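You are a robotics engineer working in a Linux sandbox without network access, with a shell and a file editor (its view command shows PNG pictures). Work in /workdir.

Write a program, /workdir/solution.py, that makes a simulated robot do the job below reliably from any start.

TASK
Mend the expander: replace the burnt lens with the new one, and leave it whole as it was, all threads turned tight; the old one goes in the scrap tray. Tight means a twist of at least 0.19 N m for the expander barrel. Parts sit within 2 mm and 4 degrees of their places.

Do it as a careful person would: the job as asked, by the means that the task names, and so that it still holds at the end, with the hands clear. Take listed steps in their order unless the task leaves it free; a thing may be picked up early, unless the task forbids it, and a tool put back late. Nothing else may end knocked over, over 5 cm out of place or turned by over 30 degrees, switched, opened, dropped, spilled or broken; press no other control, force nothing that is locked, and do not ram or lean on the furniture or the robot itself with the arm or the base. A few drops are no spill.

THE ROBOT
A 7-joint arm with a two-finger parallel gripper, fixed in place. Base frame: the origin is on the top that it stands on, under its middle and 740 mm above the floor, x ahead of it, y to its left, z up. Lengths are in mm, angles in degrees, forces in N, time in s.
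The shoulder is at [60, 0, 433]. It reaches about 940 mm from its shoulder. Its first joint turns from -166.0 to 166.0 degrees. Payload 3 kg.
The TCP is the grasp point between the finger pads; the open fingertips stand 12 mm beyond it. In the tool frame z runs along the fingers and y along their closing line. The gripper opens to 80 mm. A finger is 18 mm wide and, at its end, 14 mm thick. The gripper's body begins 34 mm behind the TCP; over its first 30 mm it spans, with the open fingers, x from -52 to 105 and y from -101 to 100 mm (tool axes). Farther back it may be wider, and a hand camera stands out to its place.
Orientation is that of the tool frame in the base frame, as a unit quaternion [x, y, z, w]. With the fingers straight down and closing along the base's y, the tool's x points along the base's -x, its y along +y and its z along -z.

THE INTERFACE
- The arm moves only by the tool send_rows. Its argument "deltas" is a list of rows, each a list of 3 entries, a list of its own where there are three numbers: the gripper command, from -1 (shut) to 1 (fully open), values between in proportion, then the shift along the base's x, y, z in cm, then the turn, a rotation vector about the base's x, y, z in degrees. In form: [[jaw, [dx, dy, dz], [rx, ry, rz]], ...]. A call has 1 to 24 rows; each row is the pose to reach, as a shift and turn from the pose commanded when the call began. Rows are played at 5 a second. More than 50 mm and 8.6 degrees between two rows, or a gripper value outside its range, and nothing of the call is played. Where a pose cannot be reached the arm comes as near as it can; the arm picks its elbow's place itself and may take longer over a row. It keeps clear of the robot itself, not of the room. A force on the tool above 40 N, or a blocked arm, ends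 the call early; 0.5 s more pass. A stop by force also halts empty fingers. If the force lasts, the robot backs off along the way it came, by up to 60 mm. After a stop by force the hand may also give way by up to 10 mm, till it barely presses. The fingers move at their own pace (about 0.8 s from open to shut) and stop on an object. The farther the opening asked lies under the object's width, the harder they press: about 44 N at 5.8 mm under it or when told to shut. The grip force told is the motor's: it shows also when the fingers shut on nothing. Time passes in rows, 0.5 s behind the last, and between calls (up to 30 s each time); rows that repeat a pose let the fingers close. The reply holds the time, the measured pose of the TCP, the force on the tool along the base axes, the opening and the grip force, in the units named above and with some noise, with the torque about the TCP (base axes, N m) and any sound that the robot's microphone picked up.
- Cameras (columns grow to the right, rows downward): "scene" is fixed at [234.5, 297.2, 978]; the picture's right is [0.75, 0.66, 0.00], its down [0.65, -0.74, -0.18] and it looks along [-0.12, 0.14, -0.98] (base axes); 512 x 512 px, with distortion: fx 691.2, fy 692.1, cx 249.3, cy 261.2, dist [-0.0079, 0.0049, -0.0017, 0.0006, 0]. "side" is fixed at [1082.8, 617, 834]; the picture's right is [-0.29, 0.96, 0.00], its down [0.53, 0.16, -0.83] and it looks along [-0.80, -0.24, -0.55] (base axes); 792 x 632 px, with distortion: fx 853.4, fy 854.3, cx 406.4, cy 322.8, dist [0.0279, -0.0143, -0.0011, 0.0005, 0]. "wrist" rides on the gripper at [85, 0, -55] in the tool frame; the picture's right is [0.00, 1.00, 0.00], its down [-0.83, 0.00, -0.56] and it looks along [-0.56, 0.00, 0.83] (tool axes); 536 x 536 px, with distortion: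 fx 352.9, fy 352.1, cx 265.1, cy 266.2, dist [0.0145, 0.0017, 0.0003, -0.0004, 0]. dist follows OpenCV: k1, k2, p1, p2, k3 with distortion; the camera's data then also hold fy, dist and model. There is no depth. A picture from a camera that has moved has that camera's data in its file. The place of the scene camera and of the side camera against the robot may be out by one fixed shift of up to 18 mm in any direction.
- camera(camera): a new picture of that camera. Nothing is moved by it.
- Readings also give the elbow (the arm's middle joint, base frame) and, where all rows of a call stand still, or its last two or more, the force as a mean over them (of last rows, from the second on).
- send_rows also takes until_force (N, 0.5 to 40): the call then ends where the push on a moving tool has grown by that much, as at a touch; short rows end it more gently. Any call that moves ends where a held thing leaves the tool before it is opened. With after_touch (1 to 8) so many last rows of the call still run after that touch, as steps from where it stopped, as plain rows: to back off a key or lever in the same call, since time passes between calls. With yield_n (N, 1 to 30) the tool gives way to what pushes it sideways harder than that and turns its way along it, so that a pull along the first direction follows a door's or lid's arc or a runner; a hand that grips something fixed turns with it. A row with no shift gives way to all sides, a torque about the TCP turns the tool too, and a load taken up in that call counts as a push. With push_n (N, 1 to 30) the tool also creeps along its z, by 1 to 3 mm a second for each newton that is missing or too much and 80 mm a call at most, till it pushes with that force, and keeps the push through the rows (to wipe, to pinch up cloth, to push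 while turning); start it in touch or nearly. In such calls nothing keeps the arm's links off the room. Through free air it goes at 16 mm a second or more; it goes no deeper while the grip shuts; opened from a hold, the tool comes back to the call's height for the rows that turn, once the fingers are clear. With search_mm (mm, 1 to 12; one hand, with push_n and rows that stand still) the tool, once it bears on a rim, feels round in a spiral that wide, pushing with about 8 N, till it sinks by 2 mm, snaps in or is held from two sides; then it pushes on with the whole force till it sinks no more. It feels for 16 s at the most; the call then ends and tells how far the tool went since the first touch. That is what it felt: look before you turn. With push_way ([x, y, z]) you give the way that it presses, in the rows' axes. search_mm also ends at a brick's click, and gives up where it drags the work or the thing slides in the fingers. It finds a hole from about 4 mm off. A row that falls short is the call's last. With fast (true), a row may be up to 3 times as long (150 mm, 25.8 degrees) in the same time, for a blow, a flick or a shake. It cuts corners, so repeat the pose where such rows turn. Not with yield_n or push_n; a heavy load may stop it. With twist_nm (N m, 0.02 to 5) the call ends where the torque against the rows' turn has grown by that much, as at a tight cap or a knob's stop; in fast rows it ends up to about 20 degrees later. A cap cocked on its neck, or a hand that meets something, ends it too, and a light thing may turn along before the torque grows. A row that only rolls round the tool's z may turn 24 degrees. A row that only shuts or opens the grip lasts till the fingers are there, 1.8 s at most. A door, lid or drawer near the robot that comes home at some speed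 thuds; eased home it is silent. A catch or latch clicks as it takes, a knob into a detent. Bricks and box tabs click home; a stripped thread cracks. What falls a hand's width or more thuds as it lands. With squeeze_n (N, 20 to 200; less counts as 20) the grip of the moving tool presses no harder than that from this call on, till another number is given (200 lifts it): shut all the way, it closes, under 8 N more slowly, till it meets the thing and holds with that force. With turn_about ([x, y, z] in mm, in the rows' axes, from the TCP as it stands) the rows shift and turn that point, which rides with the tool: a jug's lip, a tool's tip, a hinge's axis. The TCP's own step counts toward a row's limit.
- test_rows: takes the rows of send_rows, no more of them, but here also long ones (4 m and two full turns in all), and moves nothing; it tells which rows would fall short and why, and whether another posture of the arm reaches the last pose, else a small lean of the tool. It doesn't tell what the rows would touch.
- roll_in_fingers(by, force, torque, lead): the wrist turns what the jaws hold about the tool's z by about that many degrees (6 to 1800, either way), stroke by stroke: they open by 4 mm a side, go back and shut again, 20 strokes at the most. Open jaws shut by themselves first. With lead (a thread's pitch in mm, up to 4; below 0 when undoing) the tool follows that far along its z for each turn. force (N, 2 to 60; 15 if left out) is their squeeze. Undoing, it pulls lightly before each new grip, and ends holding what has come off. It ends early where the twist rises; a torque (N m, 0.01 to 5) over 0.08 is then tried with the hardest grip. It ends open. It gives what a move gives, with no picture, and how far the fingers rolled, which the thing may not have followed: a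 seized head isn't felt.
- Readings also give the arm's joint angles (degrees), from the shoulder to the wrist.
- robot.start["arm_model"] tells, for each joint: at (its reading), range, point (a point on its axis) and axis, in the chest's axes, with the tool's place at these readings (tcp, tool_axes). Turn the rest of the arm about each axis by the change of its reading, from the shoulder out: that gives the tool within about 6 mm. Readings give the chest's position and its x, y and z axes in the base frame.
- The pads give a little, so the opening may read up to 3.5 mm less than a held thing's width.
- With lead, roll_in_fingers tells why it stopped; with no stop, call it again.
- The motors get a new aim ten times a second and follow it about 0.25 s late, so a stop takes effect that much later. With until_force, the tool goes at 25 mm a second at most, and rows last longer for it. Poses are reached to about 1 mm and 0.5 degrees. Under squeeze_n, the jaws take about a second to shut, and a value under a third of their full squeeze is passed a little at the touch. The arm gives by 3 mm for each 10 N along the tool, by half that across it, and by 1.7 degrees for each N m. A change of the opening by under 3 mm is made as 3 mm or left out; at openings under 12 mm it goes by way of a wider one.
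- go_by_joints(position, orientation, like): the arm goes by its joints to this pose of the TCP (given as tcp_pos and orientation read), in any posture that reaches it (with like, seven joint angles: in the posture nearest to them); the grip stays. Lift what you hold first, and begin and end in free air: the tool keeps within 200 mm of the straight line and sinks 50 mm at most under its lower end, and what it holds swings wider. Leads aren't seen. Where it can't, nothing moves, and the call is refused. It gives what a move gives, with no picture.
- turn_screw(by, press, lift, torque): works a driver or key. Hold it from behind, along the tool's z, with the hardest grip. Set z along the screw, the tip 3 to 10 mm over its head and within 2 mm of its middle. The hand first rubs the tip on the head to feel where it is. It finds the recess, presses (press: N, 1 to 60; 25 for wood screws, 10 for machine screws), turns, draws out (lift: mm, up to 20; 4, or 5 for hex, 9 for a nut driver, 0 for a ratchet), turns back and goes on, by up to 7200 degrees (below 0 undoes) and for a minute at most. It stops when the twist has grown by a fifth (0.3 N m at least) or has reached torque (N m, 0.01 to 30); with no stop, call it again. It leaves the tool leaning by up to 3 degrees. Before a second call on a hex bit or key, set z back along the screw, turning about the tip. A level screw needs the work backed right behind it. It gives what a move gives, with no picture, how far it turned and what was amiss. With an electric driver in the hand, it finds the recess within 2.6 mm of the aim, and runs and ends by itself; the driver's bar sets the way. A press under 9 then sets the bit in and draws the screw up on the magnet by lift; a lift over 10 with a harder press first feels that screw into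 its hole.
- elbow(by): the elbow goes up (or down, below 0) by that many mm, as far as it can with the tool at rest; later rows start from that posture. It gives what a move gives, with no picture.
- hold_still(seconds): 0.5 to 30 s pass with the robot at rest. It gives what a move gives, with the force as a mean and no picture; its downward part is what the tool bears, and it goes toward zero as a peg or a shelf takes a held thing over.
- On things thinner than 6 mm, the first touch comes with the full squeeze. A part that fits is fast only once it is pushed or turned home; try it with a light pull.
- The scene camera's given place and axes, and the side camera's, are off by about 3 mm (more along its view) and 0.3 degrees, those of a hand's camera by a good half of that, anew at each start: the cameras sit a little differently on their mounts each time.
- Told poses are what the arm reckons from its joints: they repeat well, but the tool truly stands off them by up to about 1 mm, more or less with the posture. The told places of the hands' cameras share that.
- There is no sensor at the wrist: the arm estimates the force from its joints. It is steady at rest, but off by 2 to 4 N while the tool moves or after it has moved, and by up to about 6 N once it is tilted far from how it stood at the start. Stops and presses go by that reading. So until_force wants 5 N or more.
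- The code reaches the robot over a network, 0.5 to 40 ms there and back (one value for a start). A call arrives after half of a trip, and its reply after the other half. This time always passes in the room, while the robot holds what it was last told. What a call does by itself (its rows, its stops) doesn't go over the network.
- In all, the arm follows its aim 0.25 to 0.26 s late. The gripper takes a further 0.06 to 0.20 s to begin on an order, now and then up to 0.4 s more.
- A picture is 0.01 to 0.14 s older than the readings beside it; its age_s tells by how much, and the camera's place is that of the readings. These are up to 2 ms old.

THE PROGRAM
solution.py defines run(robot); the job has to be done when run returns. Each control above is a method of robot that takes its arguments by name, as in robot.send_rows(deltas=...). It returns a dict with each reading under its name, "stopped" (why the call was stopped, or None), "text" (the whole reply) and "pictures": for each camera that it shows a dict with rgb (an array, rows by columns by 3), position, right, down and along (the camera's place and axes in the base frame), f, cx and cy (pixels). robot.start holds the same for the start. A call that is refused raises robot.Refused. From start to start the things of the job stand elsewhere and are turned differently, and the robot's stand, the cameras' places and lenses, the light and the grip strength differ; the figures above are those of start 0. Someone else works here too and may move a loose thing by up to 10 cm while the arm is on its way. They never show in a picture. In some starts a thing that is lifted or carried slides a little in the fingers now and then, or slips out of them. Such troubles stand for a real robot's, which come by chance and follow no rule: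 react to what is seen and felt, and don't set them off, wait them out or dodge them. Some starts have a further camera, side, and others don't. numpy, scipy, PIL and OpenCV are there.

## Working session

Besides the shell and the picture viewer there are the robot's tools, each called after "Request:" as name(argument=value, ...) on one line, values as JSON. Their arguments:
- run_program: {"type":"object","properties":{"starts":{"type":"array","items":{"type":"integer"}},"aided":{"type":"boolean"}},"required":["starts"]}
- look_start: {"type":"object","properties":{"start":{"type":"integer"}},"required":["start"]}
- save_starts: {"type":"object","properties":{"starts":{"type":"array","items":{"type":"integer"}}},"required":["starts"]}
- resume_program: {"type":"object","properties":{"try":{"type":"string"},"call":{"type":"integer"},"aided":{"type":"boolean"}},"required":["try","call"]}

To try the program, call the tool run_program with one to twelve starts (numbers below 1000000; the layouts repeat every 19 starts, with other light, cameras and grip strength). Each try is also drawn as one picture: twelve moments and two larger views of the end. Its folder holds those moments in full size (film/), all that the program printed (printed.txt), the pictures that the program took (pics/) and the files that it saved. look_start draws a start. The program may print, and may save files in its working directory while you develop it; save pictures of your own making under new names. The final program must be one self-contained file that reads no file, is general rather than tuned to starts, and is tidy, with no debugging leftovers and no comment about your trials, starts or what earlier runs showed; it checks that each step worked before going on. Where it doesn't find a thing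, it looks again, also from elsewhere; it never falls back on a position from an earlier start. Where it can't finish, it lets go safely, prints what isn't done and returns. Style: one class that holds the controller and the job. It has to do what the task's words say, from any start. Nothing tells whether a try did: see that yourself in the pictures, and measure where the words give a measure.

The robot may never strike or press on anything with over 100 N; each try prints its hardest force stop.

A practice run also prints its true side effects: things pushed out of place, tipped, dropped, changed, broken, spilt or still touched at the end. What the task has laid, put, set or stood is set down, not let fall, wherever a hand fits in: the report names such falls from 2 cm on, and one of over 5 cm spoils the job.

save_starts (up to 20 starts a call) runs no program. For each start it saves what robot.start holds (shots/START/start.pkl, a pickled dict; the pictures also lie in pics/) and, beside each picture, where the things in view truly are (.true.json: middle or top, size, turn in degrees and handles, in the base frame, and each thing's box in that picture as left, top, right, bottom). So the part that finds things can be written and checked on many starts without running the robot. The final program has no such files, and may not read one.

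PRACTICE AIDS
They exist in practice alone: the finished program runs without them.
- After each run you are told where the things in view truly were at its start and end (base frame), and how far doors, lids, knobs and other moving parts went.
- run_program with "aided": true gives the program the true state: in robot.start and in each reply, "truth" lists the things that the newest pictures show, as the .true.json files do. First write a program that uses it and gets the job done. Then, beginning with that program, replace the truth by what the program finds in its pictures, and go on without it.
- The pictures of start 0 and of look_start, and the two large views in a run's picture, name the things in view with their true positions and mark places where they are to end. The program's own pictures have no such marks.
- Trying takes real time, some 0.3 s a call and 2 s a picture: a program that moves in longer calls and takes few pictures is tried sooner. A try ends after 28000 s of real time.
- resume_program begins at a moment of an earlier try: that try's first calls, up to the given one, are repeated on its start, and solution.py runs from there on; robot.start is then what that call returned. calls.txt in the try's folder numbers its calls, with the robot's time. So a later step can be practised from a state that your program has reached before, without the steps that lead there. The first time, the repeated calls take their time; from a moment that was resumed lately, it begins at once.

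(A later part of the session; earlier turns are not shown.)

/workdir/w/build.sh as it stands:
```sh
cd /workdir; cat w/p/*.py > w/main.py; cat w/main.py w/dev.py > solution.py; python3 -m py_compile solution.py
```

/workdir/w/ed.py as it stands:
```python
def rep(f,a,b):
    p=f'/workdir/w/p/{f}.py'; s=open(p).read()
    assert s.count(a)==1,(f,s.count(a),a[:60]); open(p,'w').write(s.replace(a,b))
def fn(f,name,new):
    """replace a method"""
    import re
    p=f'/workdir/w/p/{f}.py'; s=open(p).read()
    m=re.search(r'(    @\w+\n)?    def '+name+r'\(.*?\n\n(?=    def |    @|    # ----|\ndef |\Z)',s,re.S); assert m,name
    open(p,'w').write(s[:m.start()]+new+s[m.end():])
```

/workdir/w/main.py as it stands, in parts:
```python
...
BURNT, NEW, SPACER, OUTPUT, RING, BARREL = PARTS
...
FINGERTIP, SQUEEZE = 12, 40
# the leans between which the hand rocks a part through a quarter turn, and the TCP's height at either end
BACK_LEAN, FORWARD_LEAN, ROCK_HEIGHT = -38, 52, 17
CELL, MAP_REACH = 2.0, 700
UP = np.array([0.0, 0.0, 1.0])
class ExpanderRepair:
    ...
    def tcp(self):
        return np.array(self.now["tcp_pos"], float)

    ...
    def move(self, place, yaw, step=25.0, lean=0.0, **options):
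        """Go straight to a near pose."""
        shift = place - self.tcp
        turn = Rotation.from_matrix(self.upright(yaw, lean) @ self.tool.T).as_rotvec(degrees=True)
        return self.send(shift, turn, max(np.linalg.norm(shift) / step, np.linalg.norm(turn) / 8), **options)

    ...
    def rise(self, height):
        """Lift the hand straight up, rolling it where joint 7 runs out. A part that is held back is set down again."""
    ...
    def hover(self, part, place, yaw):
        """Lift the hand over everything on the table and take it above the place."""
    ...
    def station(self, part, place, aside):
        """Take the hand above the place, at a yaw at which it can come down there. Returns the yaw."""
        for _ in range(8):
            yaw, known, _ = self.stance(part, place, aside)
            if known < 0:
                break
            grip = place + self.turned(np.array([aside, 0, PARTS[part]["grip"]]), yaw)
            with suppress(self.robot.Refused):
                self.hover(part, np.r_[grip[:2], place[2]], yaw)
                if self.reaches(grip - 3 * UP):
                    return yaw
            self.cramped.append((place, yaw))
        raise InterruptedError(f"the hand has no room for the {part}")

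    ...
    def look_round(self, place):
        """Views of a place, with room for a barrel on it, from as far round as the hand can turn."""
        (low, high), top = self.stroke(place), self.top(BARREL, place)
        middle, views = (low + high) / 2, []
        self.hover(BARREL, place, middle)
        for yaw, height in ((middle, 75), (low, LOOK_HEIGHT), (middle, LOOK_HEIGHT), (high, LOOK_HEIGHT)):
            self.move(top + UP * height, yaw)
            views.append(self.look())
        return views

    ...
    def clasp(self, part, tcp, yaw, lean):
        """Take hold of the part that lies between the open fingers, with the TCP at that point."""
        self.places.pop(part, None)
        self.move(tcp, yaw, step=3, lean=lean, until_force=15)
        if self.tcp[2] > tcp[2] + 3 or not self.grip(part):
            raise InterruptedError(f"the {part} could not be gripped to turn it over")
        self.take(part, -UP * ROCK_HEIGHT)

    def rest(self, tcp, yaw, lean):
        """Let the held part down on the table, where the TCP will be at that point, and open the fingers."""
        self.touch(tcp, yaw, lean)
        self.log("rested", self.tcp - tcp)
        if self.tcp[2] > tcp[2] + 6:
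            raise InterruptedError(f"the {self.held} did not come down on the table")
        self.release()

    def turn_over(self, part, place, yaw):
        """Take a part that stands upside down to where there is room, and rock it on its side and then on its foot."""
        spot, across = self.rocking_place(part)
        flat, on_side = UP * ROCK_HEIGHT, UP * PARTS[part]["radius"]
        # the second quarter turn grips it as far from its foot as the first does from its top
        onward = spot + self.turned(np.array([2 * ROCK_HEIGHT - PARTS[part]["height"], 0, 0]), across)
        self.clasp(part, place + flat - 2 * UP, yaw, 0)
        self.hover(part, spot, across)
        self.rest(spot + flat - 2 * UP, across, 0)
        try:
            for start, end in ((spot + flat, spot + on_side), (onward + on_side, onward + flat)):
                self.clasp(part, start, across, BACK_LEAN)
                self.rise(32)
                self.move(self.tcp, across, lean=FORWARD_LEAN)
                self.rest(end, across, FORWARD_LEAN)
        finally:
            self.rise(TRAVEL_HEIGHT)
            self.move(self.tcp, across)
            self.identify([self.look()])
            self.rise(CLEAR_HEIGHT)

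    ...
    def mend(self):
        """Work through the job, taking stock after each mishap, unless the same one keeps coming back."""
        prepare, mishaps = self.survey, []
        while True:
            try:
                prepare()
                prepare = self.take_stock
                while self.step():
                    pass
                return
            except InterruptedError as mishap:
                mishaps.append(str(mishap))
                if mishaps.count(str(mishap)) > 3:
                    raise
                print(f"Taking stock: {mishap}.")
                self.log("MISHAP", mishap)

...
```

```bash
cd /workdir/w; python3 - <<'E'
from ed import *
rep('0head','''# the leans between which the hand rocks a part through a quarter turn, and the TCP's height at either end
BACK_LEAN, FORWARD_LEAN, ROCK_HEIGHT = -38, 52, 17
''','''# the leans between which the hand rocks a part over, and the least height of the TCP that they need
BACK_LEAN, FORWARD_LEAN, ROCK_HEIGHT = -35, 54, 17
''')
rep('7job','if self.tcp[2] > tcp[2] + 6:','if self.tcp[2] > tcp[2] + 17:')
rep('7job','''            for start, end in ((spot + flat, spot + on_side), (onward + on_side, onward + flat)):
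                self.clasp(part, start, across, BACK_LEAN)
                self.rise(32)
                self.move(self.tcp, across, lean=FORWARD_LEAN)
                self.rest(end, across, FORWARD_LEAN)
''','''            for start, end, lean in ((spot + flat, spot + on_side, FORWARD_LEAN),
                                     (onward + on_side, onward + flat, FORWARD_LEAN - 10)):
                self.clasp(part, start, across, BACK_LEAN)
                self.rise(32)
                self.move(self.tcp, across, lean=lean)
                self.rest(end, across, lean)
''')
rep('6find','''        self.hover(BARREL, place, middle)
        for yaw''','''        with suppress(self.robot.Refused):
            self.hover(BARREL, place, middle)
        for yaw''')
rep('7job','''            except InterruptedError as mishap:''','''            except (InterruptedError, self.robot.Refused) as mishap:''')
E
sh build.sh
```

```text
(no output)
```

Request:
run_program(starts=[4,7,167,174,180,181,182,183,184,185,186,187], aided=true)

```text
start 4: the program ran to its end; ended at 605 s after 396 calls; force stops 0; side effects: none; picture: runs/071_start4/film.png
truly, at the start (base frame, mm): new lens middle [180.0, -280.0, 9.0], turned 153.0 degrees; output lens middle [97.0, -280.0, 83.0], turned -90.0 degrees; pressure ring middle [97.0, -280.0, 95.0], turned -90.0 degrees; expander barrel middle [97.0, -280.0, 69.0], turned -90.0 degrees; exp scrap top [175.0, -489.0, 4.0], turned -88.0 degrees; scrap tray middle [175.0, -489.0, 13.0], turned -88.0 degrees; slotted post middle [207.0, -635.0, 55.0], turned -92.0 degrees; expander leaflet middle [364.0, -250.0, 133.0], turned -95.0 degrees
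truly, at the end (base frame, mm): new lens middle [97.0, -279.0, 46.0], turned 177.0 degrees; output lens middle [97.0, -280.0, 83.0], turned -98.0 degrees; pressure ring middle [97.0, -280.0, 95.0], turned -105.0 degrees; expander barrel middle [97.0, -280.0, 69.0], turned -105.0 degrees; burnt lens middle [174.0, -491.0, 13.0], turned -167.0 degrees; exp scrap top [175.0, -489.0, 4.0], turned -88.0 degrees; scrap tray middle [175.0, -489.0, 13.0], turned -88.0 degrees; expander leaflet middle [364.0, -250.0, 133.0], turned -95.0 degrees; slotted post middle [207.0, -635.0, 55.0], turned -92.0 degrees
  ! 99 go_b 146 the held thing left the tool; the commanded p ['heard: thud']
Taking stock: the pressure ring has slipped out of the fingers.
The expander is mended.

start 7: the program ran to its end; ended at 562 s after 367 calls; force stops 0; side effects: none; picture: runs/071_start7/film.png
truly, at the start (base frame, mm): new lens middle [347.0, -17.0, 9.0], turned 150.0 degrees; output lens middle [280.0, 97.0, 83.0], turned 0.0 degrees; pressure ring middle [280.0, 97.0, 95.0], turned 0.0 degrees; expander barrel middle [280.0, 97.0, 69.0], turned 0.0 degrees; exp scrap top [419.0, 124.0, 4.0], turned 118.0 degrees; scrap tray middle [419.0, 124.0, 13.0], turned 118.0 degrees; slotted post middle [635.0, 207.0, 55.0], turned -2.0 degrees; expander leaflet middle [304.0, 388.0, 133.0], turned 1.0 degrees; guard roof middle [670.0, 62.0, 16.0], turned 0.0 degrees; beam dump middle [725.0, 207.0, 18.0], turned 0.0 degrees
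truly, at the end (base frame, mm): new lens middle [280.0, 97.0, 46.0], turned 148.0 degrees; output lens middle [279.0, 98.0, 83.0], turned -37.0 degrees; pressure ring middle [279.0, 97.0, 95.0], turned -1.0 degrees; expander barrel middle [280.0, 97.0, 69.0], turned -47.0 degrees; burnt lens middle [421.0, 124.0, 13.0], turned -43.0 degrees; exp scrap top [419.0, 124.0, 4.0], turned 118.0 degrees; scrap tray middle [419.0, 124.0, 13.0], turned 118.0 degrees; expander leaflet middle [304.0, 388.0, 133.0], turned 1.0 degrees; slotted post middle [635.0, 207.0, 55.0], turned -2.0 degrees
The expander is mended.

start 167: the program ran to its end; ended at 578 s after 406 calls; force stops 1, the hardest at 40 N; side effects: none; picture: runs/071_start167/film.png
truly, at the start (base frame, mm): new lens middle [385.0, 212.0, 9.0], turned -87.0 degrees; output lens middle [200.0, 196.0, 83.0], turned 45.0 degrees; pressure ring middle [200.0, 196.0, 95.0], turned 45.0 degrees; expander barrel middle [200.0, 196.0, 69.0], turned 45.0 degrees; exp scrap top [305.0, 325.0, 4.0], turned -137.0 degrees; slotted post middle [373.0, 525.0, 55.0], turned 43.0 degrees; scrap tray middle [305.0, 325.0, 13.0], turned -137.0 degrees; beam dump middle [437.0, 588.0, 18.0], turned 45.0 degrees; guard roof middle [501.0, 447.0, 16.0], turned 45.0 degrees; expander leaflet middle [61.0, 472.0, 133.0], turned 44.0 degrees
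truly, at the end (base frame, mm): new lens middle [200.0, 196.0, 46.0], turned -87.0 degrees; output lens middle [200.0, 195.0, 83.0], turned -169.0 degrees; pressure ring middle [200.0, 196.0, 95.0], turned 44.0 degrees; expander barrel middle [200.0, 196.0, 69.0], turned 81.0 degrees; burnt lens middle [305.0, 324.0, 13.0], turned -94.0 degrees; exp scrap top [305.0, 325.0, 4.0], turned -137.0 degrees; scrap tray middle [305.0, 325.0, 13.0], turned -137.0 degrees; expander leaflet middle [61.0, 472.0, 133.0], turned 44.0 degrees; slotted post middle [373.0, 525.0, 55.0], turned 43.0 degrees
  ! 313 send 92 row 11: the force on the tool passed its limi []
The expander is mended.

start 174: the program ran to its end; ended at 549 s after 358 calls; force stops 0; side effects: none; picture: runs/071_start174/film.png
truly, at the start (base frame, mm): new lens middle [297.0, -6.0, 9.0], turned 123.0 degrees; output lens middle [280.0, 147.0, 83.0], turned 0.0 degrees; pressure ring middle [280.0, 147.0, 95.0], turned 0.0 degrees; expander barrel middle [280.0, 147.0, 69.0], turned 0.0 degrees; exp scrap top [411.0, 175.0, 4.0], turned -78.0 degrees; expander leaflet middle [303.0, 429.0, 133.0], turned 12.0 degrees
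truly, at the end (base frame, mm): new lens middle [280.0, 147.0, 46.0], turned 123.0 degrees; output lens middle [281.0, 147.0, 83.0], turned -24.0 degrees; pressure ring middle [280.0, 147.0, 95.0], turned -30.0 degrees; expander barrel middle [280.0, 147.0, 69.0], turned -51.0 degrees; burnt lens middle [415.0, 178.0, 13.0], turned -69.0 degrees; exp scrap top [411.0, 175.0, 4.0], turned -78.0 degrees; expander leaflet middle [303.0, 429.0, 133.0], turned 12.0 degrees; scrap tray middle [411.0, 175.0, 13.0], turned -78.0 degrees; slotted post middle [635.0, 257.0, 55.0], turned -2.0 degrees
The expander is mended.

start 180: the program ran to its end; ended at 574 s after 380 calls; force stops 0; side effects: none; picture: runs/071_start180/film.png
truly, at the start (base frame, mm): new lens middle [261.0, 327.0, 9.0], turned 105.0 degrees; output lens middle [94.0, 302.0, 83.0], turned 45.0 degrees; pressure ring middle [94.0, 302.0, 95.0], turned 45.0 degrees; expander barrel middle [94.0, 302.0, 69.0], turned 45.0 degrees; exp scrap top [178.0, 454.0, 4.0], turned 27.0 degrees; expander leaflet middle [-140.0, 460.0, 133.0], turned 42.0 degrees; scrap tray middle [178.0, 454.0, 13.0], turned 27.0 degrees; slotted post middle [267.0, 631.0, 55.0], turned 43.0 degrees
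truly, at the end (base frame, mm): new lens middle [94.0, 302.0, 46.0], turned 150.0 degrees; output lens middle [94.0, 302.0, 83.0], turned 112.0 degrees; pressure ring middle [94.0, 302.0, 95.0], turned 2.0 degrees; expander barrel middle [94.0, 302.0, 69.0], turned 32.0 degrees; burnt lens middle [178.0, 454.0, 13.0], turned 34.0 degrees; exp scrap top [178.0, 454.0, 4.0], turned 27.0 degrees; expander leaflet middle [-140.0, 460.0, 133.0], turned 42.0 degrees; scrap tray middle [178.0, 454.0, 13.0], turned 27.0 degrees
  ! 144 send 141 row 4: the held thing left the tool; the comm []
Taking stock: the spacer has slipped out of the fingers.
The expander is mended.

start 181: the program ran to its end; ended at 555 s after 363 calls; force stops 0; side effects: none; picture: runs/071_start181/film.png
truly, at the start (base frame, mm): new lens middle [378.0, -21.0, 9.0], turned 133.0 degrees; output lens middle [280.0, 47.0, 83.0], turned 0.0 degrees; pressure ring middle [280.0, 47.0, 95.0], turned 0.0 degrees; expander barrel middle [280.0, 47.0, 69.0], turned 0.0 degrees; exp scrap top [496.0, 13.0, 4.0], turned -84.0 degrees; expander leaflet middle [258.0, 286.0, 133.0], turned -13.0 degrees; slotted post middle [635.0, 157.0, 55.0], turned -2.0 degrees; beam dump middle [725.0, 157.0, 18.0], turned 0.0 degrees; scrap tray middle [496.0, 13.0, 13.0], turned -84.0 degrees
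truly, at the end (base frame, mm): new lens middle [280.0, 47.0, 46.0], turned 130.0 degrees; output lens middle [281.0, 47.0, 83.0], turned -160.0 degrees; pressure ring middle [281.0, 47.0, 95.0], turned -36.0 degrees; expander barrel middle [280.0, 47.0, 69.0], turned -1.0 degrees; burnt lens middle [495.0, 14.0, 13.0], turned 133.0 degrees; exp scrap top [496.0, 13.0, 4.0], turned -84.0 degrees; scrap tray middle [496.0, 13.0, 13.0], turned -84.0 degrees; slotted post middle [635.0, 157.0, 55.0], turned -2.0 degrees; expander leaflet middle [259.0, 289.0, 133.0], turned -13.0 degrees
The expander is mended.

start 182: the program ran to its end; ended at 544 s after 358 calls; force stops 0; side effects: none; picture: runs/071_start182/film.png
truly, at the start (base frame, mm): new lens middle [168.0, -356.0, 9.0], turned -170.0 degrees; output lens middle [97.0, -280.0, 83.0], turned -90.0 degrees; pressure ring middle [97.0, -280.0, 95.0], turned -90.0 degrees; expander barrel middle [97.0, -280.0, 69.0], turned -90.0 degrees; exp scrap top [30.0, -448.0, 4.0], turned -21.0 degrees; expander leaflet middle [337.0, -291.0, 133.0], turned -97.0 degrees
truly, at the end (base frame, mm): new lens middle [97.0, -280.0, 46.0], turned 165.0 degrees; output lens middle [97.0, -280.0, 83.0], turned -166.0 degrees; pressure ring middle [98.0, -280.0, 95.0], turned -165.0 degrees; expander barrel middle [97.0, -280.0, 69.0], turned -104.0 degrees; burnt lens middle [32.0, -448.0, 13.0], turned -6.0 degrees; exp scrap top [30.0, -448.0, 4.0], turned -21.0 degrees; expander leaflet middle [337.0, -291.0, 133.0], turned -97.0 degrees; scrap tray middle [30.0, -448.0, 13.0], turned -21.0 degrees; slotted post middle [207.0, -635.0, 55.0], turned -92.0 degrees
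The expander is mended.

start 183: the program ran to its end; ended at 472 s after 317 calls; force stops 0; side effects: none; picture: runs/071_start183/film.png
truly, at the start (base frame, mm): new lens middle [49.0, 348.0, 9.0], turned -9.0 degrees; output lens middle [153.0, 330.0, 83.0], turned 90.0 degrees; pressure ring middle [153.0, 330.0, 95.0], turned 90.0 degrees; expander barrel middle [153.0, 330.0, 69.0], turned 90.0 degrees; exp scrap top [129.0, 543.0, 4.0], turned 88.0 degrees; expander leaflet middle [-131.0, 447.0, 133.0], turned 99.0 degrees; scrap tray middle [129.0, 543.0, 13.0], turned 88.0 degrees; slotted post middle [43.0, 685.0, 55.0], turned 88.0 degrees; guard roof middle [188.0, 720.0, 16.0], turned 90.0 degrees; beam dump middle [43.0, 775.0, 18.0], turned 90.0 degrees
truly, at the end (base frame, mm): new lens middle [153.0, 330.0, 46.0], turned 18.0 degrees; output lens middle [153.0, 330.0, 83.0], turned 141.0 degrees; pressure ring middle [153.0, 329.0, 95.0], turned 118.0 degrees; expander barrel middle [153.0, 330.0, 69.0], turned -169.0 degrees; burnt lens middle [130.0, 544.0, 13.0], turned 141.0 degrees; exp scrap top [129.0, 543.0, 4.0], turned 88.0 degrees; scrap tray middle [129.0, 543.0, 13.0], turned 88.0 degrees; expander leaflet middle [-131.0, 447.0, 133.0], turned 99.0 degrees
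The expander is mended.

start 184: the program ran to its end; ended at 627 s after 425 calls; force stops 0; side effects: none; picture: runs/071_start184/film.png
truly, at the start (base frame, mm): new lens middle [441.0, -29.0, 9.0], turned 178.0 degrees; output lens middle [280.0, 47.0, 83.0], turned 0.0 degrees; pressure ring middle [280.0, 47.0, 95.0], turned 0.0 degrees; expander barrel middle [280.0, 47.0, 69.0], turned 0.0 degrees; exp scrap top [401.0, 124.0, 4.0], turned -67.0 degrees; expander leaflet middle [409.0, 341.0, 133.0], turned 6.0 degrees; scrap tray middle [401.0, 124.0, 13.0], turned -67.0 degrees
truly, at the end (base frame, mm): new lens middle [280.0, 47.0, 46.0], turned -161.0 degrees; output lens middle [280.0, 46.0, 83.0], turned -62.0 degrees; pressure ring middle [280.0, 47.0, 95.0], turned -60.0 degrees; expander barrel middle [280.0, 47.0, 69.0], turned 95.0 degrees; burnt lens middle [402.0, 125.0, 13.0], turned -61.0 degrees; exp scrap top [401.0, 124.0, 4.0], turned -67.0 degrees; scrap tray middle [401.0, 124.0, 13.0], turned -67.0 degrees; slotted post middle [635.0, 157.0, 55.0], turned -2.0 degrees; expander leaflet middle [409.0, 341.0, 133.0], turned 6.0 degrees
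  ! 78 send 174 row 5: the held thing left the tool; the comm []
Taking stock: the barrel has slipped out of the fingers.
  ! 108 send 150 row 4: the held thing left the tool; the comm []
Taking stock: the barrel has slipped out of the fingers.
The expander is mended.

start 185: the program ran to its end; ended at 541 s after 359 calls; force stops 0; side effects: none; picture: runs/071_start185/film.png
truly, at the start (base frame, mm): new lens middle [38.0, -449.0, 9.0], turned 152.0 degrees; output lens middle [97.0, -280.0, 83.0], turned -90.0 degrees; pressure ring middle [97.0, -280.0, 95.0], turned -90.0 degrees; expander barrel middle [97.0, -280.0, 69.0], turned -90.0 degrees; exp scrap top [206.0, -402.0, 4.0], turned -53.0 degrees; slotted post middle [207.0, -635.0, 55.0], turned -92.0 degrees; scrap tray middle [206.0, -402.0, 13.0], turned -53.0 degrees; guard roof middle [62.0, -670.0, 16.0], turned -90.0 degrees; expander leaflet middle [403.0, -389.0, 133.0], turned -88.0 degrees
truly, at the end (base frame, mm): new lens middle [97.0, -280.0, 46.0], turned 152.0 degrees; output lens middle [97.0, -280.0, 83.0], turned -153.0 degrees; pressure ring middle [97.0, -280.0, 95.0], turned -96.0 degrees; expander barrel middle [97.0, -280.0, 69.0], turned -105.0 degrees; burnt lens middle [205.0, -401.0, 13.0], turned 140.0 degrees; exp scrap top [206.0, -402.0, 4.0], turned -53.0 degrees; scrap tray middle [206.0, -402.0, 13.0], turned -53.0 degrees; expander leaflet middle [403.0, -389.0, 133.0], turned -88.0 degrees; slotted post middle [207.0, -635.0, 55.0], turned -92.0 degrees
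The expander is mended.

start 186: the program ran to its end; ended at 594 s after 415 calls; force stops 0; side effects: none; picture: runs/071_start186/film.png
truly, at the start (base frame, mm): new lens middle [384.0, 212.0, 9.0], turned -87.0 degrees; output lens middle [200.0, 196.0, 83.0], turned 45.0 degrees; pressure ring middle [200.0, 196.0, 95.0], turned 45.0 degrees; expander barrel middle [200.0, 196.0, 69.0], turned 45.0 degrees; exp scrap top [305.0, 326.0, 4.0], turned -137.0 degrees; slotted post middle [373.0, 525.0, 55.0], turned 43.0 degrees; expander leaflet middle [61.0, 472.0, 133.0], turned 44.0 degrees; scrap tray middle [305.0, 326.0, 13.0], turned -137.0 degrees; beam dump middle [437.0, 588.0, 18.0], turned 45.0 degrees; guard roof middle [501.0, 447.0, 16.0], turned 45.0 degrees
truly, at the end (base frame, mm): new lens middle [200.0, 196.0, 46.0], turned 42.0 degrees; output lens middle [200.0, 196.0, 83.0], turned -160.0 degrees; pressure ring middle [200.0, 196.0, 95.0], turned 45.0 degrees; expander barrel middle [200.0, 196.0, 69.0], turned 78.0 degrees; burnt lens middle [306.0, 325.0, 13.0], turned -3.0 degrees; exp scrap top [304.0, 326.0, 4.0], turned -137.0 degrees; scrap tray middle [304.0, 326.0, 13.0], turned -137.0 degrees; expander leaflet middle [61.0, 472.0, 133.0], turned 44.0 degrees; slotted post middle [373.0, 525.0, 55.0], turned 43.0 degrees
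The expander is mended.

start 187: the program ran to its end; ended at 596 s after 389 calls; force stops 0; side effects: none; picture: runs/071_start187/film.png
truly, at the start (base frame, mm): new lens middle [27.0, -398.0, 9.0], turned -161.0 degrees; output lens middle [97.0, -280.0, 83.0], turned -90.0 degrees; pressure ring middle [97.0, -280.0, 95.0], turned -90.0 degrees; expander barrel middle [97.0, -280.0, 69.0], turned -90.0 degrees; exp scrap top [188.0, -436.0, 4.0], turned -84.0 degrees; expander leaflet middle [381.0, -274.0, 133.0], turned -84.0 degrees; scrap tray middle [188.0, -436.0, 13.0], turned -84.0 degrees
truly, at the end (base frame, mm): new lens middle [97.0, -280.0, 46.0], turned -161.0 degrees; output lens middle [97.0, -280.0, 83.0], turned -13.0 degrees; pressure ring middle [97.0, -280.0, 95.0], turned 132.0 degrees; expander barrel middle [97.0, -280.0, 69.0], turned -1.0 degrees; burnt lens middle [188.0, -438.0, 13.0], turned -142.0 degrees; exp scrap top [188.0, -436.0, 4.0], turned -84.0 degrees; scrap tray middle [188.0, -436.0, 13.0], turned -84.0 degrees; expander leaflet middle [381.0, -274.0, 133.0], turned -84.0 degrees; slotted post middle [207.0, -635.0, 55.0], turned -92.0 degrees
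  ! 78 send 169 row 5: the held thing left the tool; the comm []
Taking stock: the barrel has slipped out of the fingers.
The expander is mended.
```

```bash
cd /workdir; ls; ls w w/p; wc -l w/p/*; cat w/final.sh; cat w/build.sh
```

```text
__pycache__
pics
runs
shots
solution.py
start0
w
w:
a.png
aim.py
att.py
att2.py
b.png
base.py
build.sh
c1.py
cyc.py
dev.py
dip.py
drop.py
drop2.py
e.py
ed.py
exp.sh
final.py
final.sh
final_v2.py
fl.py
fl.sh
flip.py
flip2.py
gb.py
gba.py
gbb.py
k2.py
k3.py
kin.py
kin0.py
lg.sh
lib.py
m2.py
m_scene.png
m_side.png
m_wrist.png
main.py
maps19.pkl
mk19.py
mkstate.py
mont.py
moved.py
p
p_old1
p_v1
p_v2
p_v3
park.py
plate.py
res.sh
rk.py
rk2.py
rl.py
s1.py
scat.py
sheet.py
sm.sh
t.py
t1.py
t10.py
t2.py
t3.py
t4.py
t5.py
t6.py
t7.py
t8.py
t9.py
tr.py
tr.sh

w/p:
0head.py
1geo.py
2see.py
3arm.py
4room.py
5move.py
6find.py
7job.py
   77 w/p/0head.py
   38 w/p/1geo.py
  137 w/p/2see.py
   31 w/p/3arm.py
  125 w/p/4room.py
  124 w/p/5move.py
  149 w/p/6find.py
  376 w/p/7job.py
 1057 total
cd /workdir; cat w/p/*.py | grep -v '^ *self\.log(' > solution.py; python3 -m py_compile solution.py; cp solution.py w/final.py
cd /workdir; cat w/p/*.py > w/main.py; cat w/main.py w/dev.py > solution.py; python3 -m py_compile solution.py
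```

```bash
cd /workdir; cat w/p/0head.py w/p/1geo.py w/p/2see.py w/p/3arm.py w/p/4room.py
```

```text
"""Replace the burnt lens of the beam expander and screw its barrel tight again.

Lengths are in mm and angles in degrees. A part's place is the middle of its foot. The hand's yaw is the
heading of its camera side. An InterruptedError is a mishap, after which the robot takes stock and goes on;
other errors end the job.
"""
from contextlib import suppress
from itertools import takewhile

import cv2
import numpy as np
from scipy.spatial.transform import Rotation

# heights over a part's foot: spigot, where its body begins; grip, of the TCP; band, of the lower edge of a colour
# that runs round it; seat is the height of its foot in the expander
PARTS = {
    "burnt lens": dict(colour="red", radius=21, height=18, spigot=5, grip=18.7, band=("red", 5), seat=37),
    "new lens": dict(colour="red", radius=21, height=18, spigot=5, grip=18.7, band=("red", 5), seat=37),
    "spacer": dict(colour="green", radius=21, height=29, spigot=5, grip=26, band=("green", 5), seat=50),
    "output lens": dict(colour="blue", radius=21, height=18, spigot=5, grip=18.7, band=("blue", 5), seat=74),
    "pressure ring": dict(colour="gold", radius=21, height=15, spigot=5, grip=18.7, band=("gold", 5), seat=87),
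    "barrel": dict(colour="black", radius=27.5, height=77, spigot=0, grip=57.5, band=("yellow", 14.5), seat=30),
}
BURNT, NEW, SPACER, OUTPUT, RING, BARREL = PARTS
WHOLE = [NEW, SPACER, OUTPUT, RING, BARREL]
THREAD_TURN, PITCH, FIRM_TWIST = 1440, 1, 0.5
TRAY_SIDES, TRAY_RIM, TRAY_FLOOR = (100, 110), 25, 4
# hue, and the saturations at which the likeness begins and is full, with the table as white
COLOURS = {"red": (-10, 0.1, 0.5), "green": (148, 0.1, 0.35), "blue": (-130, 0.4, 0.75),
           "gold": (41, 0.15, 0.5), "yellow": (52, 0.15, 0.4)}
# blocks (x, y, turn, half length, half width, rounding, top): the robot's mounting plate and its column
ROBOT_BLOCKS = [(-20, 40, 0, 170, 170, 0, 100), (60, 0, 0, 0, 0, 95, 500)]
# rough joint angles for a hand straight ahead with yaw 0, within CLOSE_REACH of the shoulder and beyond
CLOSE_POSTURE, FAR_POSTURE = (10, 25, -20, 155, -148, 0, -40), (0, 10, 0, 150, 0, 20, -180)
CLOSE_REACH = 330
# heights of the TCP over the work, over the tall things and for the survey
TRAVEL_HEIGHT, CLEAR_HEIGHT, SURVEY_HEIGHT = 140, 330, 400
# heights of a carried part's foot, and of the TCP over a thing that it looks at
CARRY_HEIGHT, LOOK_HEIGHT = 122, 30
FINGERTIP, SQUEEZE = 12, 40
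# the leans between which the hand rocks a part over, and the least height of the TCP that they need
BACK_LEAN, FORWARD_LEAN, ROCK_HEIGHT = -35, 54, 17
CELL, MAP_REACH = 2.0, 700
UP = np.array([0.0, 0.0, 1.0])


class ExpanderRepair:
    def __init__(self, robot):
        self.robot, self.now = robot, robot.start
        self.jaw = min(robot.start["width"] / 40 - 1, 1.0)
        model, chest = robot.start["arm_model"], np.array(robot.start["chest axes"], float)
        self.zero, self.limits = np.array(model["at"]), np.array(model["range"])
        self.pivots = model["point"] @ chest + robot.start["chest position"]
        self.axes = model["axis"] @ chest
        self.axes /= np.linalg.norm(self.axes, axis=1, keepdims=True)
        self.tcp_zero, self.tool_zero = model["tcp"] @ chest + robot.start["chest position"], self.tool
        self.shoulder = self.pivots[0, :2]
        self.cells = self.shoulder + np.dstack(np.meshgrid(*[np.arange(-MAP_REACH, MAP_REACH, CELL)] * 2))
        self.table_colour = None
        self.mount = np.zeros(3)    # how far the wrist camera sits off its told place
        self.table_map = None       # for each cell, how far it lies inside the bare table
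        self.air_map = None         # and how far it lies from the things that are not tracked
        self.axis = None            # the expander's
        self.tray = None            # x, y, turn
        self.places = {}            # of the parts that stand about loose
        self.seen = set()           # those of them that the newest picture shows
        self.moved = False          # whether it shows something away from where it was
        self.fallen = set()         # the parts that were found again and may stand upside down
        self.stacked = [BURNT] + WHOLE[1:]    # the parts in the expander
        self.wound = THREAD_TURN    # how far the barrel is screwed on
        self.stroke_start = None    # TCP and yaw at which the last stroke on it began
        self.tight = False          # whether it has been tightened again
        self.held = None
        self.hang = np.zeros(3)     # the held part's foot from the TCP: along the yaw, to its left, up
        self.yaws = {}              # the yaw at which each part was last taken or put
        self.cramped = []           # places and yaws at which the arm would meet itself

    # ---- geometry ----

    @staticmethod
    def heading(angle):
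        angle = np.radians(angle)
        return np.stack([np.cos(angle), np.sin(angle)], -1)

    @staticmethod
    def upright(yaw, lean=0.0):
        return Rotation.from_euler("ZXY", [yaw, 180, lean], degrees=True).as_matrix()

    @staticmethod
    def wrap(angle):
        return (angle + 180) % 360 - 180

    @staticmethod
    def apart(place, other):
        return np.linalg.norm(np.asarray(place)[..., :2] - np.asarray(other)[..., :2], axis=-1)

    @staticmethod
    def turned(points, angle):
        """Points turned about the vertical."""
        return points @ Rotation.from_euler("z", angle, degrees=True).as_matrix().T

    @staticmethod
    def depth(region):
        """For each cell of the map, how far it lies inside the region; below 0 outside."""
        inside, outside = (cv2.distanceTransform(part.astype(np.uint8), cv2.DIST_L2, 5) for part in (region, ~region))
        return np.clip(inside - outside, -MAP_REACH, MAP_REACH) * CELL

    @staticmethod
    def top(part, place):
        return place + UP * PARTS[part]["height"]

    def polar(self, place):
        x, y = np.moveaxis(np.asarray(place)[..., :2] - self.shoulder, -1, 0)
        return np.hypot(x, y), np.degrees(np.arctan2(y, x))

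    # ---- seeing ----

    def tinted(self, picture):
        """The picture with its brightness and colours reckoned against the table's."""
        colour = cv2.GaussianBlur(picture["rgb"].astype(np.float32), (0, 0), 0.8) / self.table_colour
        colour /= np.percentile(colour.mean(2), 70)
        light = colour.mean(2)
        chroma = colour @ np.exp(2j * np.pi * np.arange(3) / 3) / (light + 0.08)
        maps = {"black": np.log(1.2 / (light + 0.02)) / 1.5}
        for name, (hue, low, full) in COLOURS.items():
            turned = chroma * np.exp(-1j * np.radians(hue))
            maps[name] = (turned.real - abs(turned.imag) - low) / (full - low)
        maps = {name: np.clip(value, 0, 1).astype(np.float32) for name, value in maps.items()}
        band = np.minimum(cv2.dilate(maps["yellow"], np.ones((3, 3), np.uint8)),
                          cv2.morphologyEx(maps["black"], cv2.MORPH_CLOSE, np.ones((11, 11), np.uint8)))
        maps["black"] = np.maximum(maps["black"], band)    # the barrel's yellow band is no edge of it
        return dict(picture, light=light, chroma=chroma, **maps)

    def project(self, view, points, mount=0.0):
        """Pixels of points; mount is a further shift of the camera along its own axes."""
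        axes = np.array([view["right"], view["down"], view["along"]])
        x, y, z = np.moveaxis((points - view["position"]) @ axes.T - self.mount - mount, -1, 0)
        z = np.maximum(z, 1)
        x, y = np.clip(x / z, -2, 2), np.clip(y / z, -2, 2)
        k1, k2, p1, p2, k3 = view.get("dist", [0] * 5)
        r2 = x * x + y * y
        gain = 1 + r2 * (k1 + r2 * (k2 + r2 * k3))
        return np.stack([
            view["cx"] + view["f"] * (x * gain + 2 * p1 * x * y + p2 * (r2 + 2 * x * x)),
            view["cy"] + view.get("fy", view["f"]) * (y * gain + 2 * p2 * x * y + p1 * (r2 + 2 * y * y))], -1)

    @staticmethod
    def sample(image, pixels, outside=0.0):
        return cv2.remap(image.astype(np.float32), pixels.astype(np.float32), None, cv2.INTER_LINEAR,
                         borderValue=outside)

    def plan(self, view, image, z):
        """The image as it falls on the level z, in the cells of the map."""
        return self.sample(image, self.project(view, np.dstack([self.cells, np.full(self.cells.shape[:2], z)])))

    def fit(self, views, part, place, height_play=0.0, mount_play=0.0):
        """Fit the outline of the part, standing near that place, to its colour edges.

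        Returns its place, the share of the outline that was seen, and the shift of the camera's mount.
        The place's height and that shift are fitted only if they are given some play.
        """
        shape, first, ways = PARTS[part], np.r_[place, 0, 0, 0], self.heading(np.arange(0, 360, 5))
        rim = shape["radius"] * np.c_[self.heading(np.arange(0, 360, 3)), np.zeros(120)]
        body = np.vstack([rim + UP * shape["spigot"], rim + UP * shape["height"]])

        def outline(guess):
            return np.array([self.project(view, guess[:3] + body, guess[3:]) for view in views])

        def extents(guess):
            return (outline(guess) @ ways.T).max(1).ravel()

        play = np.array([20, 20, height_play] + [mount_play] * 3)
        guess, free = first.copy(), np.flatnonzero(play)
        stiffness = np.diag(1.0 / np.square(play[free]))
        for reach in (14, 7, 4, 4):
            points, steps = outline(guess), np.arange(-reach - 1.5, reach + 1.6, 0.5)
            outermost = np.take_along_axis(points, (points @ ways.T).argmax(1)[..., None], 1)
            lines = outermost[..., None, :] + ways[:, None] * steps[:, None]
            profiles = np.vstack([self.sample(view[shape["colour"]], line, np.nan) for view, line in zip(views, lines)])
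            falls = np.nan_to_num(profiles[:, :-6] - profiles[:, 6:])
            peak = np.maximum(falls - 0.7 * falls.max(1, keepdims=True), 0)
            peak *= abs(steps[3:-3] - steps[3:-3][falls.argmax(1), None]) < 2.5
            edges = extents(guess) + peak @ steps[3:-3] / (peak.sum(1) + 1e-9)
            sharp = np.clip(falls.max(1) / 0.1 - 1, 0, 1)
            for _ in range(3):
                misses = edges - extents(guess)
                slopes = np.array([(extents(guess + 0.1 * np.eye(6)[k]) - edges + misses) / 0.1 for k in free])
                weighted = slopes * sharp / (1 + (3 * misses / reach) ** 2)
                guess[free] += np.linalg.solve(weighted @ slopes.T + stiffness,
                                               weighted @ misses - stiffness @ (guess - first)[free])
        tolerance = 1 + 0.013 * np.ptp(points[..., 0], axis=1).mean()
        return guess[:3], np.mean(sharp * (abs(edges - extents(guess)) < tolerance)), guess[3:]

    def spot(self, views, part, foot, least=0.55):
        """Where the views show at least that share of the part, upright on the level foot.

        Returns (votes, place) for each find, the surest first.
        """
        colour, radius, top = (PARTS[part][key] for key in ("colour", "radius", "height"))
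        out = np.hypot(*np.mgrid[-20:21, -20:21]) * CELL
        face, around = abs(out - radius + 4) < 3, abs(out - radius - 6) < 3
        finds = []
        for view in views:
            scores = cv2.filter2D(self.plan(view, view[colour], foot + top), -1,
                                  face / face.sum() - around / around.sum())
            peaks = (scores > 0.2) & (scores == cv2.dilate(scores, np.ones((15, 15), np.uint8)))
            for cell in self.cells[peaks][np.argsort(-scores[peaks])[:6]]:
                place, share, _ = self.fit([view], part, [*cell, foot])
                if share > least and self.glass_fits(view, part, place):
                    finds.append((share, place))
        finds = [(sum(share * max(1 - (self.apart(place, other) / 20) ** 2, 0) for share, other in finds), place)
                 for _, place in finds]
        return sorted((find for find in finds if len(views) == 1 or find[0] > 1), key=lambda find: -find[0])

    def glass_fits(self, view, part, place):
        """False for the wrong one of the red lenses: the burnt glass is brown in its middle, the new one blue."""
        glass = place + np.dstack([*np.mgrid[-5:6, -5:6], np.full((11, 11), 12)])
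        brown = np.median(self.sample(view["chroma"].real, self.project(view, glass)))
        return not (part == NEW and brown > -0.06 or part == BURNT and brown < -0.2)

    def slide(self, view, part, place, most):
        """How far under that place the view shows the part's foot, if it shows the part within most of it."""
        colour, edge = PARTS[part]["band"]
        facing = np.degrees(np.arctan2(*(view["position"] - place)[1::-1]))
        arc = np.c_[PARTS[part]["radius"] * self.heading(facing + np.arange(-35, 36, 5)), np.full(15, edge)]
        slides = np.arange(-8, max(most, 0) + 3, 0.25)
        profile = self.sample(view[colour], self.project(view, place + arc - UP * slides[:, None, None])).mean(1)
        steps = np.correlate(profile, np.r_[np.ones(12), 0, -np.ones(12)] / 12) - 0.005 * abs(slides[12:-12])
        return slides[12:-12][steps.argmax()] if steps.max() > 0.2 else None

    def spot_tray(self, view):
        """The tray's middle and the heading of its sides, if the view shows it whole."""
        yellow = (self.plan(view, view["yellow"], TRAY_RIM) > 0.5).astype(np.uint8)
        yellow = cv2.morphologyEx(yellow, cv2.MORPH_OPEN, np.ones((3, 3), np.uint8))
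        for contour in cv2.findContours(yellow, cv2.RETR_EXTERNAL, cv2.CHAIN_APPROX_SIMPLE)[0]:
            middle, sides, turn = cv2.minAreaRect(self.cells[contour[:, 0, 1], contour[:, 0, 0]].astype(np.float32))
            filled = cv2.contourArea(contour) * CELL ** 2 > 0.7 * np.prod(sides)
            if filled and np.all(abs(np.sort(sides) - TRAY_SIDES - 4) < 14):
                return np.r_[middle, turn]
        return None

    def plain_ground(self, view):
        """The cells where the view shows bare table, and those where it shows the floor beyond its edge."""
        chroma = cv2.GaussianBlur(np.dstack([view["chroma"].real, view["chroma"].imag]), (0, 0), 2)
        light = cv2.GaussianBlur(np.log(view["light"] + 0.05), (0, 0), 1)
        plain = cv2.morphologyEx(light, cv2.MORPH_GRADIENT, np.ones((3, 3), np.uint8)) < 0.07
        beige = (np.linalg.norm(chroma, axis=2) < 0.09) & (view["light"] > 0.4)
        table, floor, rest = (self.plan(view, mask, 0) for mask in (plain & beige, plain & ~beige, ~plain | beige))
        table = self.depth(self.depth(table > 0.9) > 15) > -15
        floor = (floor > 0.9) & (self.depth(rest < 0.1) > 45)
        return table, self.depth(floor) > -60

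    # ---- the arm's postures ----

    def forward(self, angles):
        """TCP, tool axes, and a point on each joint's axis and its direction, for rows of joint angles."""
        turn, shift = np.tile(np.eye(3), (len(angles), 1, 1)), np.zeros((len(angles), 3))
        pivots, axes = [], []
        for pivot, axis, change in zip(self.pivots, self.axes, (angles - self.zero).T):
            pivots.append(turn @ pivot + shift)
            axes.append(turn @ axis)
            turn = turn @ Rotation.from_rotvec(np.outer(change, axis), degrees=True).as_matrix()
            shift = pivots[-1] - turn @ pivot
        return turn @ self.tcp_zero + shift, turn @ self.tool_zero, np.stack(pivots, 1), np.stack(axes, 1)

    def posture(self, place, yaw, lean=0.0):
        """Joint angles for a pose. Close to the robot the wrist has to stand beyond the hand."""
        reach, bearing = self.polar(place)
        angles = np.array(CLOSE_POSTURE if reach < CLOSE_REACH and not lean else FAR_POSTURE, float)
        angles[[0, 6]] += bearing, bearing - yaw
        for _ in range(40):
            tcp, tool, pivots, axes = (value[0] for value in self.forward(angles[None]))
            miss = np.r_[place - tcp, 200 * Rotation.from_matrix(self.upright(yaw, lean) @ tool.T).as_rotvec()]
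            slopes = np.hstack([np.cross(axes, tcp - pivots), 200 * axes])
            slopes[4] = 0
            step = np.degrees(slopes @ np.linalg.solve(slopes.T @ slopes + 25 * np.eye(6), miss))
            angles += step / max(1, abs(step).max() / 15)
            if abs(step).max() < 0.02:
                break
        middle = self.limits[6].mean()
        angles[6] = middle + self.wrap(angles[6] - middle)
        return angles

    # ---- room for the hand ----

    def blocks(self, part, place):
        """What may be in the way when the hand has the part at that place."""
        blocks = ROBOT_BLOCKS + [(*stand[:2], 0, 0, 0, PARTS[other]["radius"], self.top(other, stand)[2])
                                 for other, stand in self.places.items() if other != part]
        if self.apart(place, self.axis) > 20:
            top = max([42] + [self.top(other, self.seat(other))[2] for other in self.stacked])
            blocks += [(*self.axis, 0, 0, 0, 62, 14), (*self.axis, 0, 0, 0, 27, top)]
        if self.in_tray(place):
            return blocks + [(*(self.tray[:2] + 69 * self.heading(turn)), turn, 20, 90, 0, TRAY_RIM)
                             for turn in self.tray[2] + np.arange(0, 360, 90)]
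        return blocks + [(*self.tray, 54, 54, 0, TRAY_RIM)]

    @staticmethod
    def clearance(points, blocks):
        """How far each point is beside or above the nearest block."""
        least = np.full(points.shape[:-1], np.inf)
        for x, y, turn, length, width, rounding, top in blocks:
            local = (points[..., 0] - x + 1j * (points[..., 1] - y)) * np.exp(-1j * np.radians(turn))
            out = np.array([abs(local.real) - length, abs(local.imag) - width])
            beside = np.hypot(*np.maximum(out, 0)) + np.minimum(out.max(0), 0) - rounding
            least = np.minimum(least, np.maximum(beside, points[..., 2] - top))
        return least

    def read(self, chart, points):
        """What a map holds under these points."""
        cells = np.clip((points[..., :2] - self.cells[0, 0]) / CELL, 0, len(self.cells) - 1).astype(int)
        return chart[cells[..., 1], cells[..., 0]]

    def opening(self, part):
        return 2 * PARTS[part]["radius"] + 12

    def hand(self, part):
        """Points on the underside of the hand, opened for the part, in the tool frame."""
        half = self.opening(part) / 2
        fingers = [(x, side * (half + out), z) for x in (-9, 9) for side in (-1, 1)
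                   for out, z in ((0, FINGERTIP), (16, FINGERTIP), (23, 0), (28, -9))]
        body = [(x, y, -34) for x in (-28, 0, 28) for y in np.linspace(-101, 101, 17)]
        fittings = [(x, y, -34) for x in (-52, 60, 82, 105) for y in (-20, 0, 20)]
        return np.array(fingers + body + fittings)

    def room(self, part, place, yaws, aside=0.0):
        """For each yaw, the hand's clearance from the known things and from the table's unknown ones.

        aside moves the TCP off the part's axis towards the camera. A yaw that joint 7 lacks has no room.
        """
        tcp, hand = place + UP * PARTS[part]["grip"], self.hand(part) + [aside, 0, 0]
        points = np.array([tcp + hand @ self.upright(yaw).T for yaw in yaws])
        known = self.clearance(points, self.blocks(part, place)).min(1)
        roll = self.posture(tcp, 0)[6] - yaws - self.limits[6].mean()
        known[abs(self.wrap(roll)) > np.ptp(self.limits[6]) / 2 - 20] = -100
        for other, yaw in self.cramped:
            known[(abs(self.wrap(yaws - yaw)) < 15) & (self.apart(place, other) < 20)] = -100
        return known, self.read(self.air_map, points).min(1)

    def stance(self, part, place, aside=0.0):
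        """The best yaw for the hand with the part at that place, and its two clearances there."""
        usual = self.polar(place)[1] - (0 if self.polar(place)[0] < CLOSE_REACH else 60)
        turns = np.arange(-180, 180, 3.0)
        yaws = self.yaws.get(part, usual) + turns
        known, unknown = self.room(part, place, yaws, aside)
        scores = np.minimum(known, 15) - 30 * (known < 2) + 0.3 * np.clip(unknown, -40, 15) - 0.02 * abs(turns)
        best = scores.argmax()
        return yaws[best], known[best], unknown[best]

    def aside(self, part):
        """How far off the part's axis to grip: the robot's plate may leave little room at the expander."""
        return 0 if self.stance(part, self.seat(part))[1] > 8 else 5

    def stroke(self, place):
        """The widest span of yaws, short of half a turn, through which the hand can turn a barrel at that place."""
        tcp = place + UP * PARTS[BARREL]["grip"]
        yaws = self.posture(tcp, 0)[6] - self.limits[6].mean() + np.arange(-180, 180, 3.0)
        known, unknown = self.room(BARREL, place, yaws)
        span = max(np.split(yaws, np.flatnonzero((known < 4) | (unknown < -20))), key=len)[1:]
        if len(span) < 10:
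            raise RuntimeError("the hand has no room to turn")
        half = min(np.ptp(span) / 2, 85)
        return span.mean() - half, span.mean() + half

    def bare_spots(self, part):
        spots = self.cells[::5, ::5].reshape(-1, 2)
        spots = np.c_[spots, np.zeros(len(spots))]
        return spots[(self.read(self.table_map, spots) > 45)
                     & (self.clearance(spots, self.blocks(part, self.shoulder)) > 40)]

    def rocking_place(self, part):
        """The bare spot and the yaw that leave hand and wrist most room to rock across the arm's plane."""
        spots = self.bare_spots(part)
        spots = spots[abs(self.polar(spots)[0] - 465) < 125]
        bearings, choices = self.polar(spots)[1], []
        hand = np.vstack([self.hand(part) - UP * back for back in (0, 20, 40, 60)])
        for turn in (*range(-135, -50, 15), *range(60, 140, 15)):
            wrist = [(*(radius * self.heading(way) - inward * self.heading(turn)), z) for way in range(0, 360, 45)
                     for radius, inward, z in ((45, 0, -115), (55, 0, -160), (60, 0, -210), (105, 88, -210))]
            sweep = np.vstack([np.vstack([hand, wrist]) @ self.upright(turn, lean).T
                               for lean in (BACK_LEAN, 0, FORWARD_LEAN)]) + UP * ROCK_HEIGHT
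            points = np.array([spot + self.turned(sweep, bearing) for spot, bearing in zip(spots, bearings)])
            room = np.minimum(self.clearance(points, self.blocks(part, self.shoulder)), self.read(self.air_map, points) + 10)
            choices += zip(np.minimum(room.min(1), self.read(self.table_map, spots) - 45), spots, bearings + turn)
        room, spot, yaw = max(choices, key=lambda choice: choice[0])
        self.log("rocking place", (spot, yaw), room)
        if room < -8:
            raise RuntimeError(f"there is no room to turn the {part} over")
        return spot, yaw

    def parking(self, part):
        """A bare spot near the expander that leaves the hand room there and at everything else."""
        spots = self.bare_spots(part)
        reach, bearing = self.polar(spots)
        wrists = spots[:, :2] + np.where(reach < CLOSE_REACH, 90, -90)[:, None] * self.heading(bearing)
        shortfalls = [130 - self.apart(spots, self.axis), 235 - reach, 85 - self.read(self.table_map, spots),
                      110 - self.read(self.air_map, spots), 100 - self.read(self.air_map, wrists),
                      (130 if part in (BARREL, RING) else 110) - self.apart(spots, self.tray),
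                      (0 if part == BARREL else 150) - self.clearance(spots, ROBOT_BLOCKS),
                      *[(130 if BARREL in (part, other) else 75) - self.apart(spots, stand)
                        for other, stand in self.places.items()]]
        costs = np.square(np.maximum(shortfalls, 0)).sum(0) + 5 * self.apart(spots, self.axis)
        costs += 300 * ((reach < CLOSE_REACH) != (self.polar(self.axis)[0] < CLOSE_REACH))
        for spot in spots[np.argsort(costs)[:300]]:
            if min(self.stance(part, spot)[1:]) > 10:
                return spot
        raise RuntimeError("there is no free spot on the table")
```

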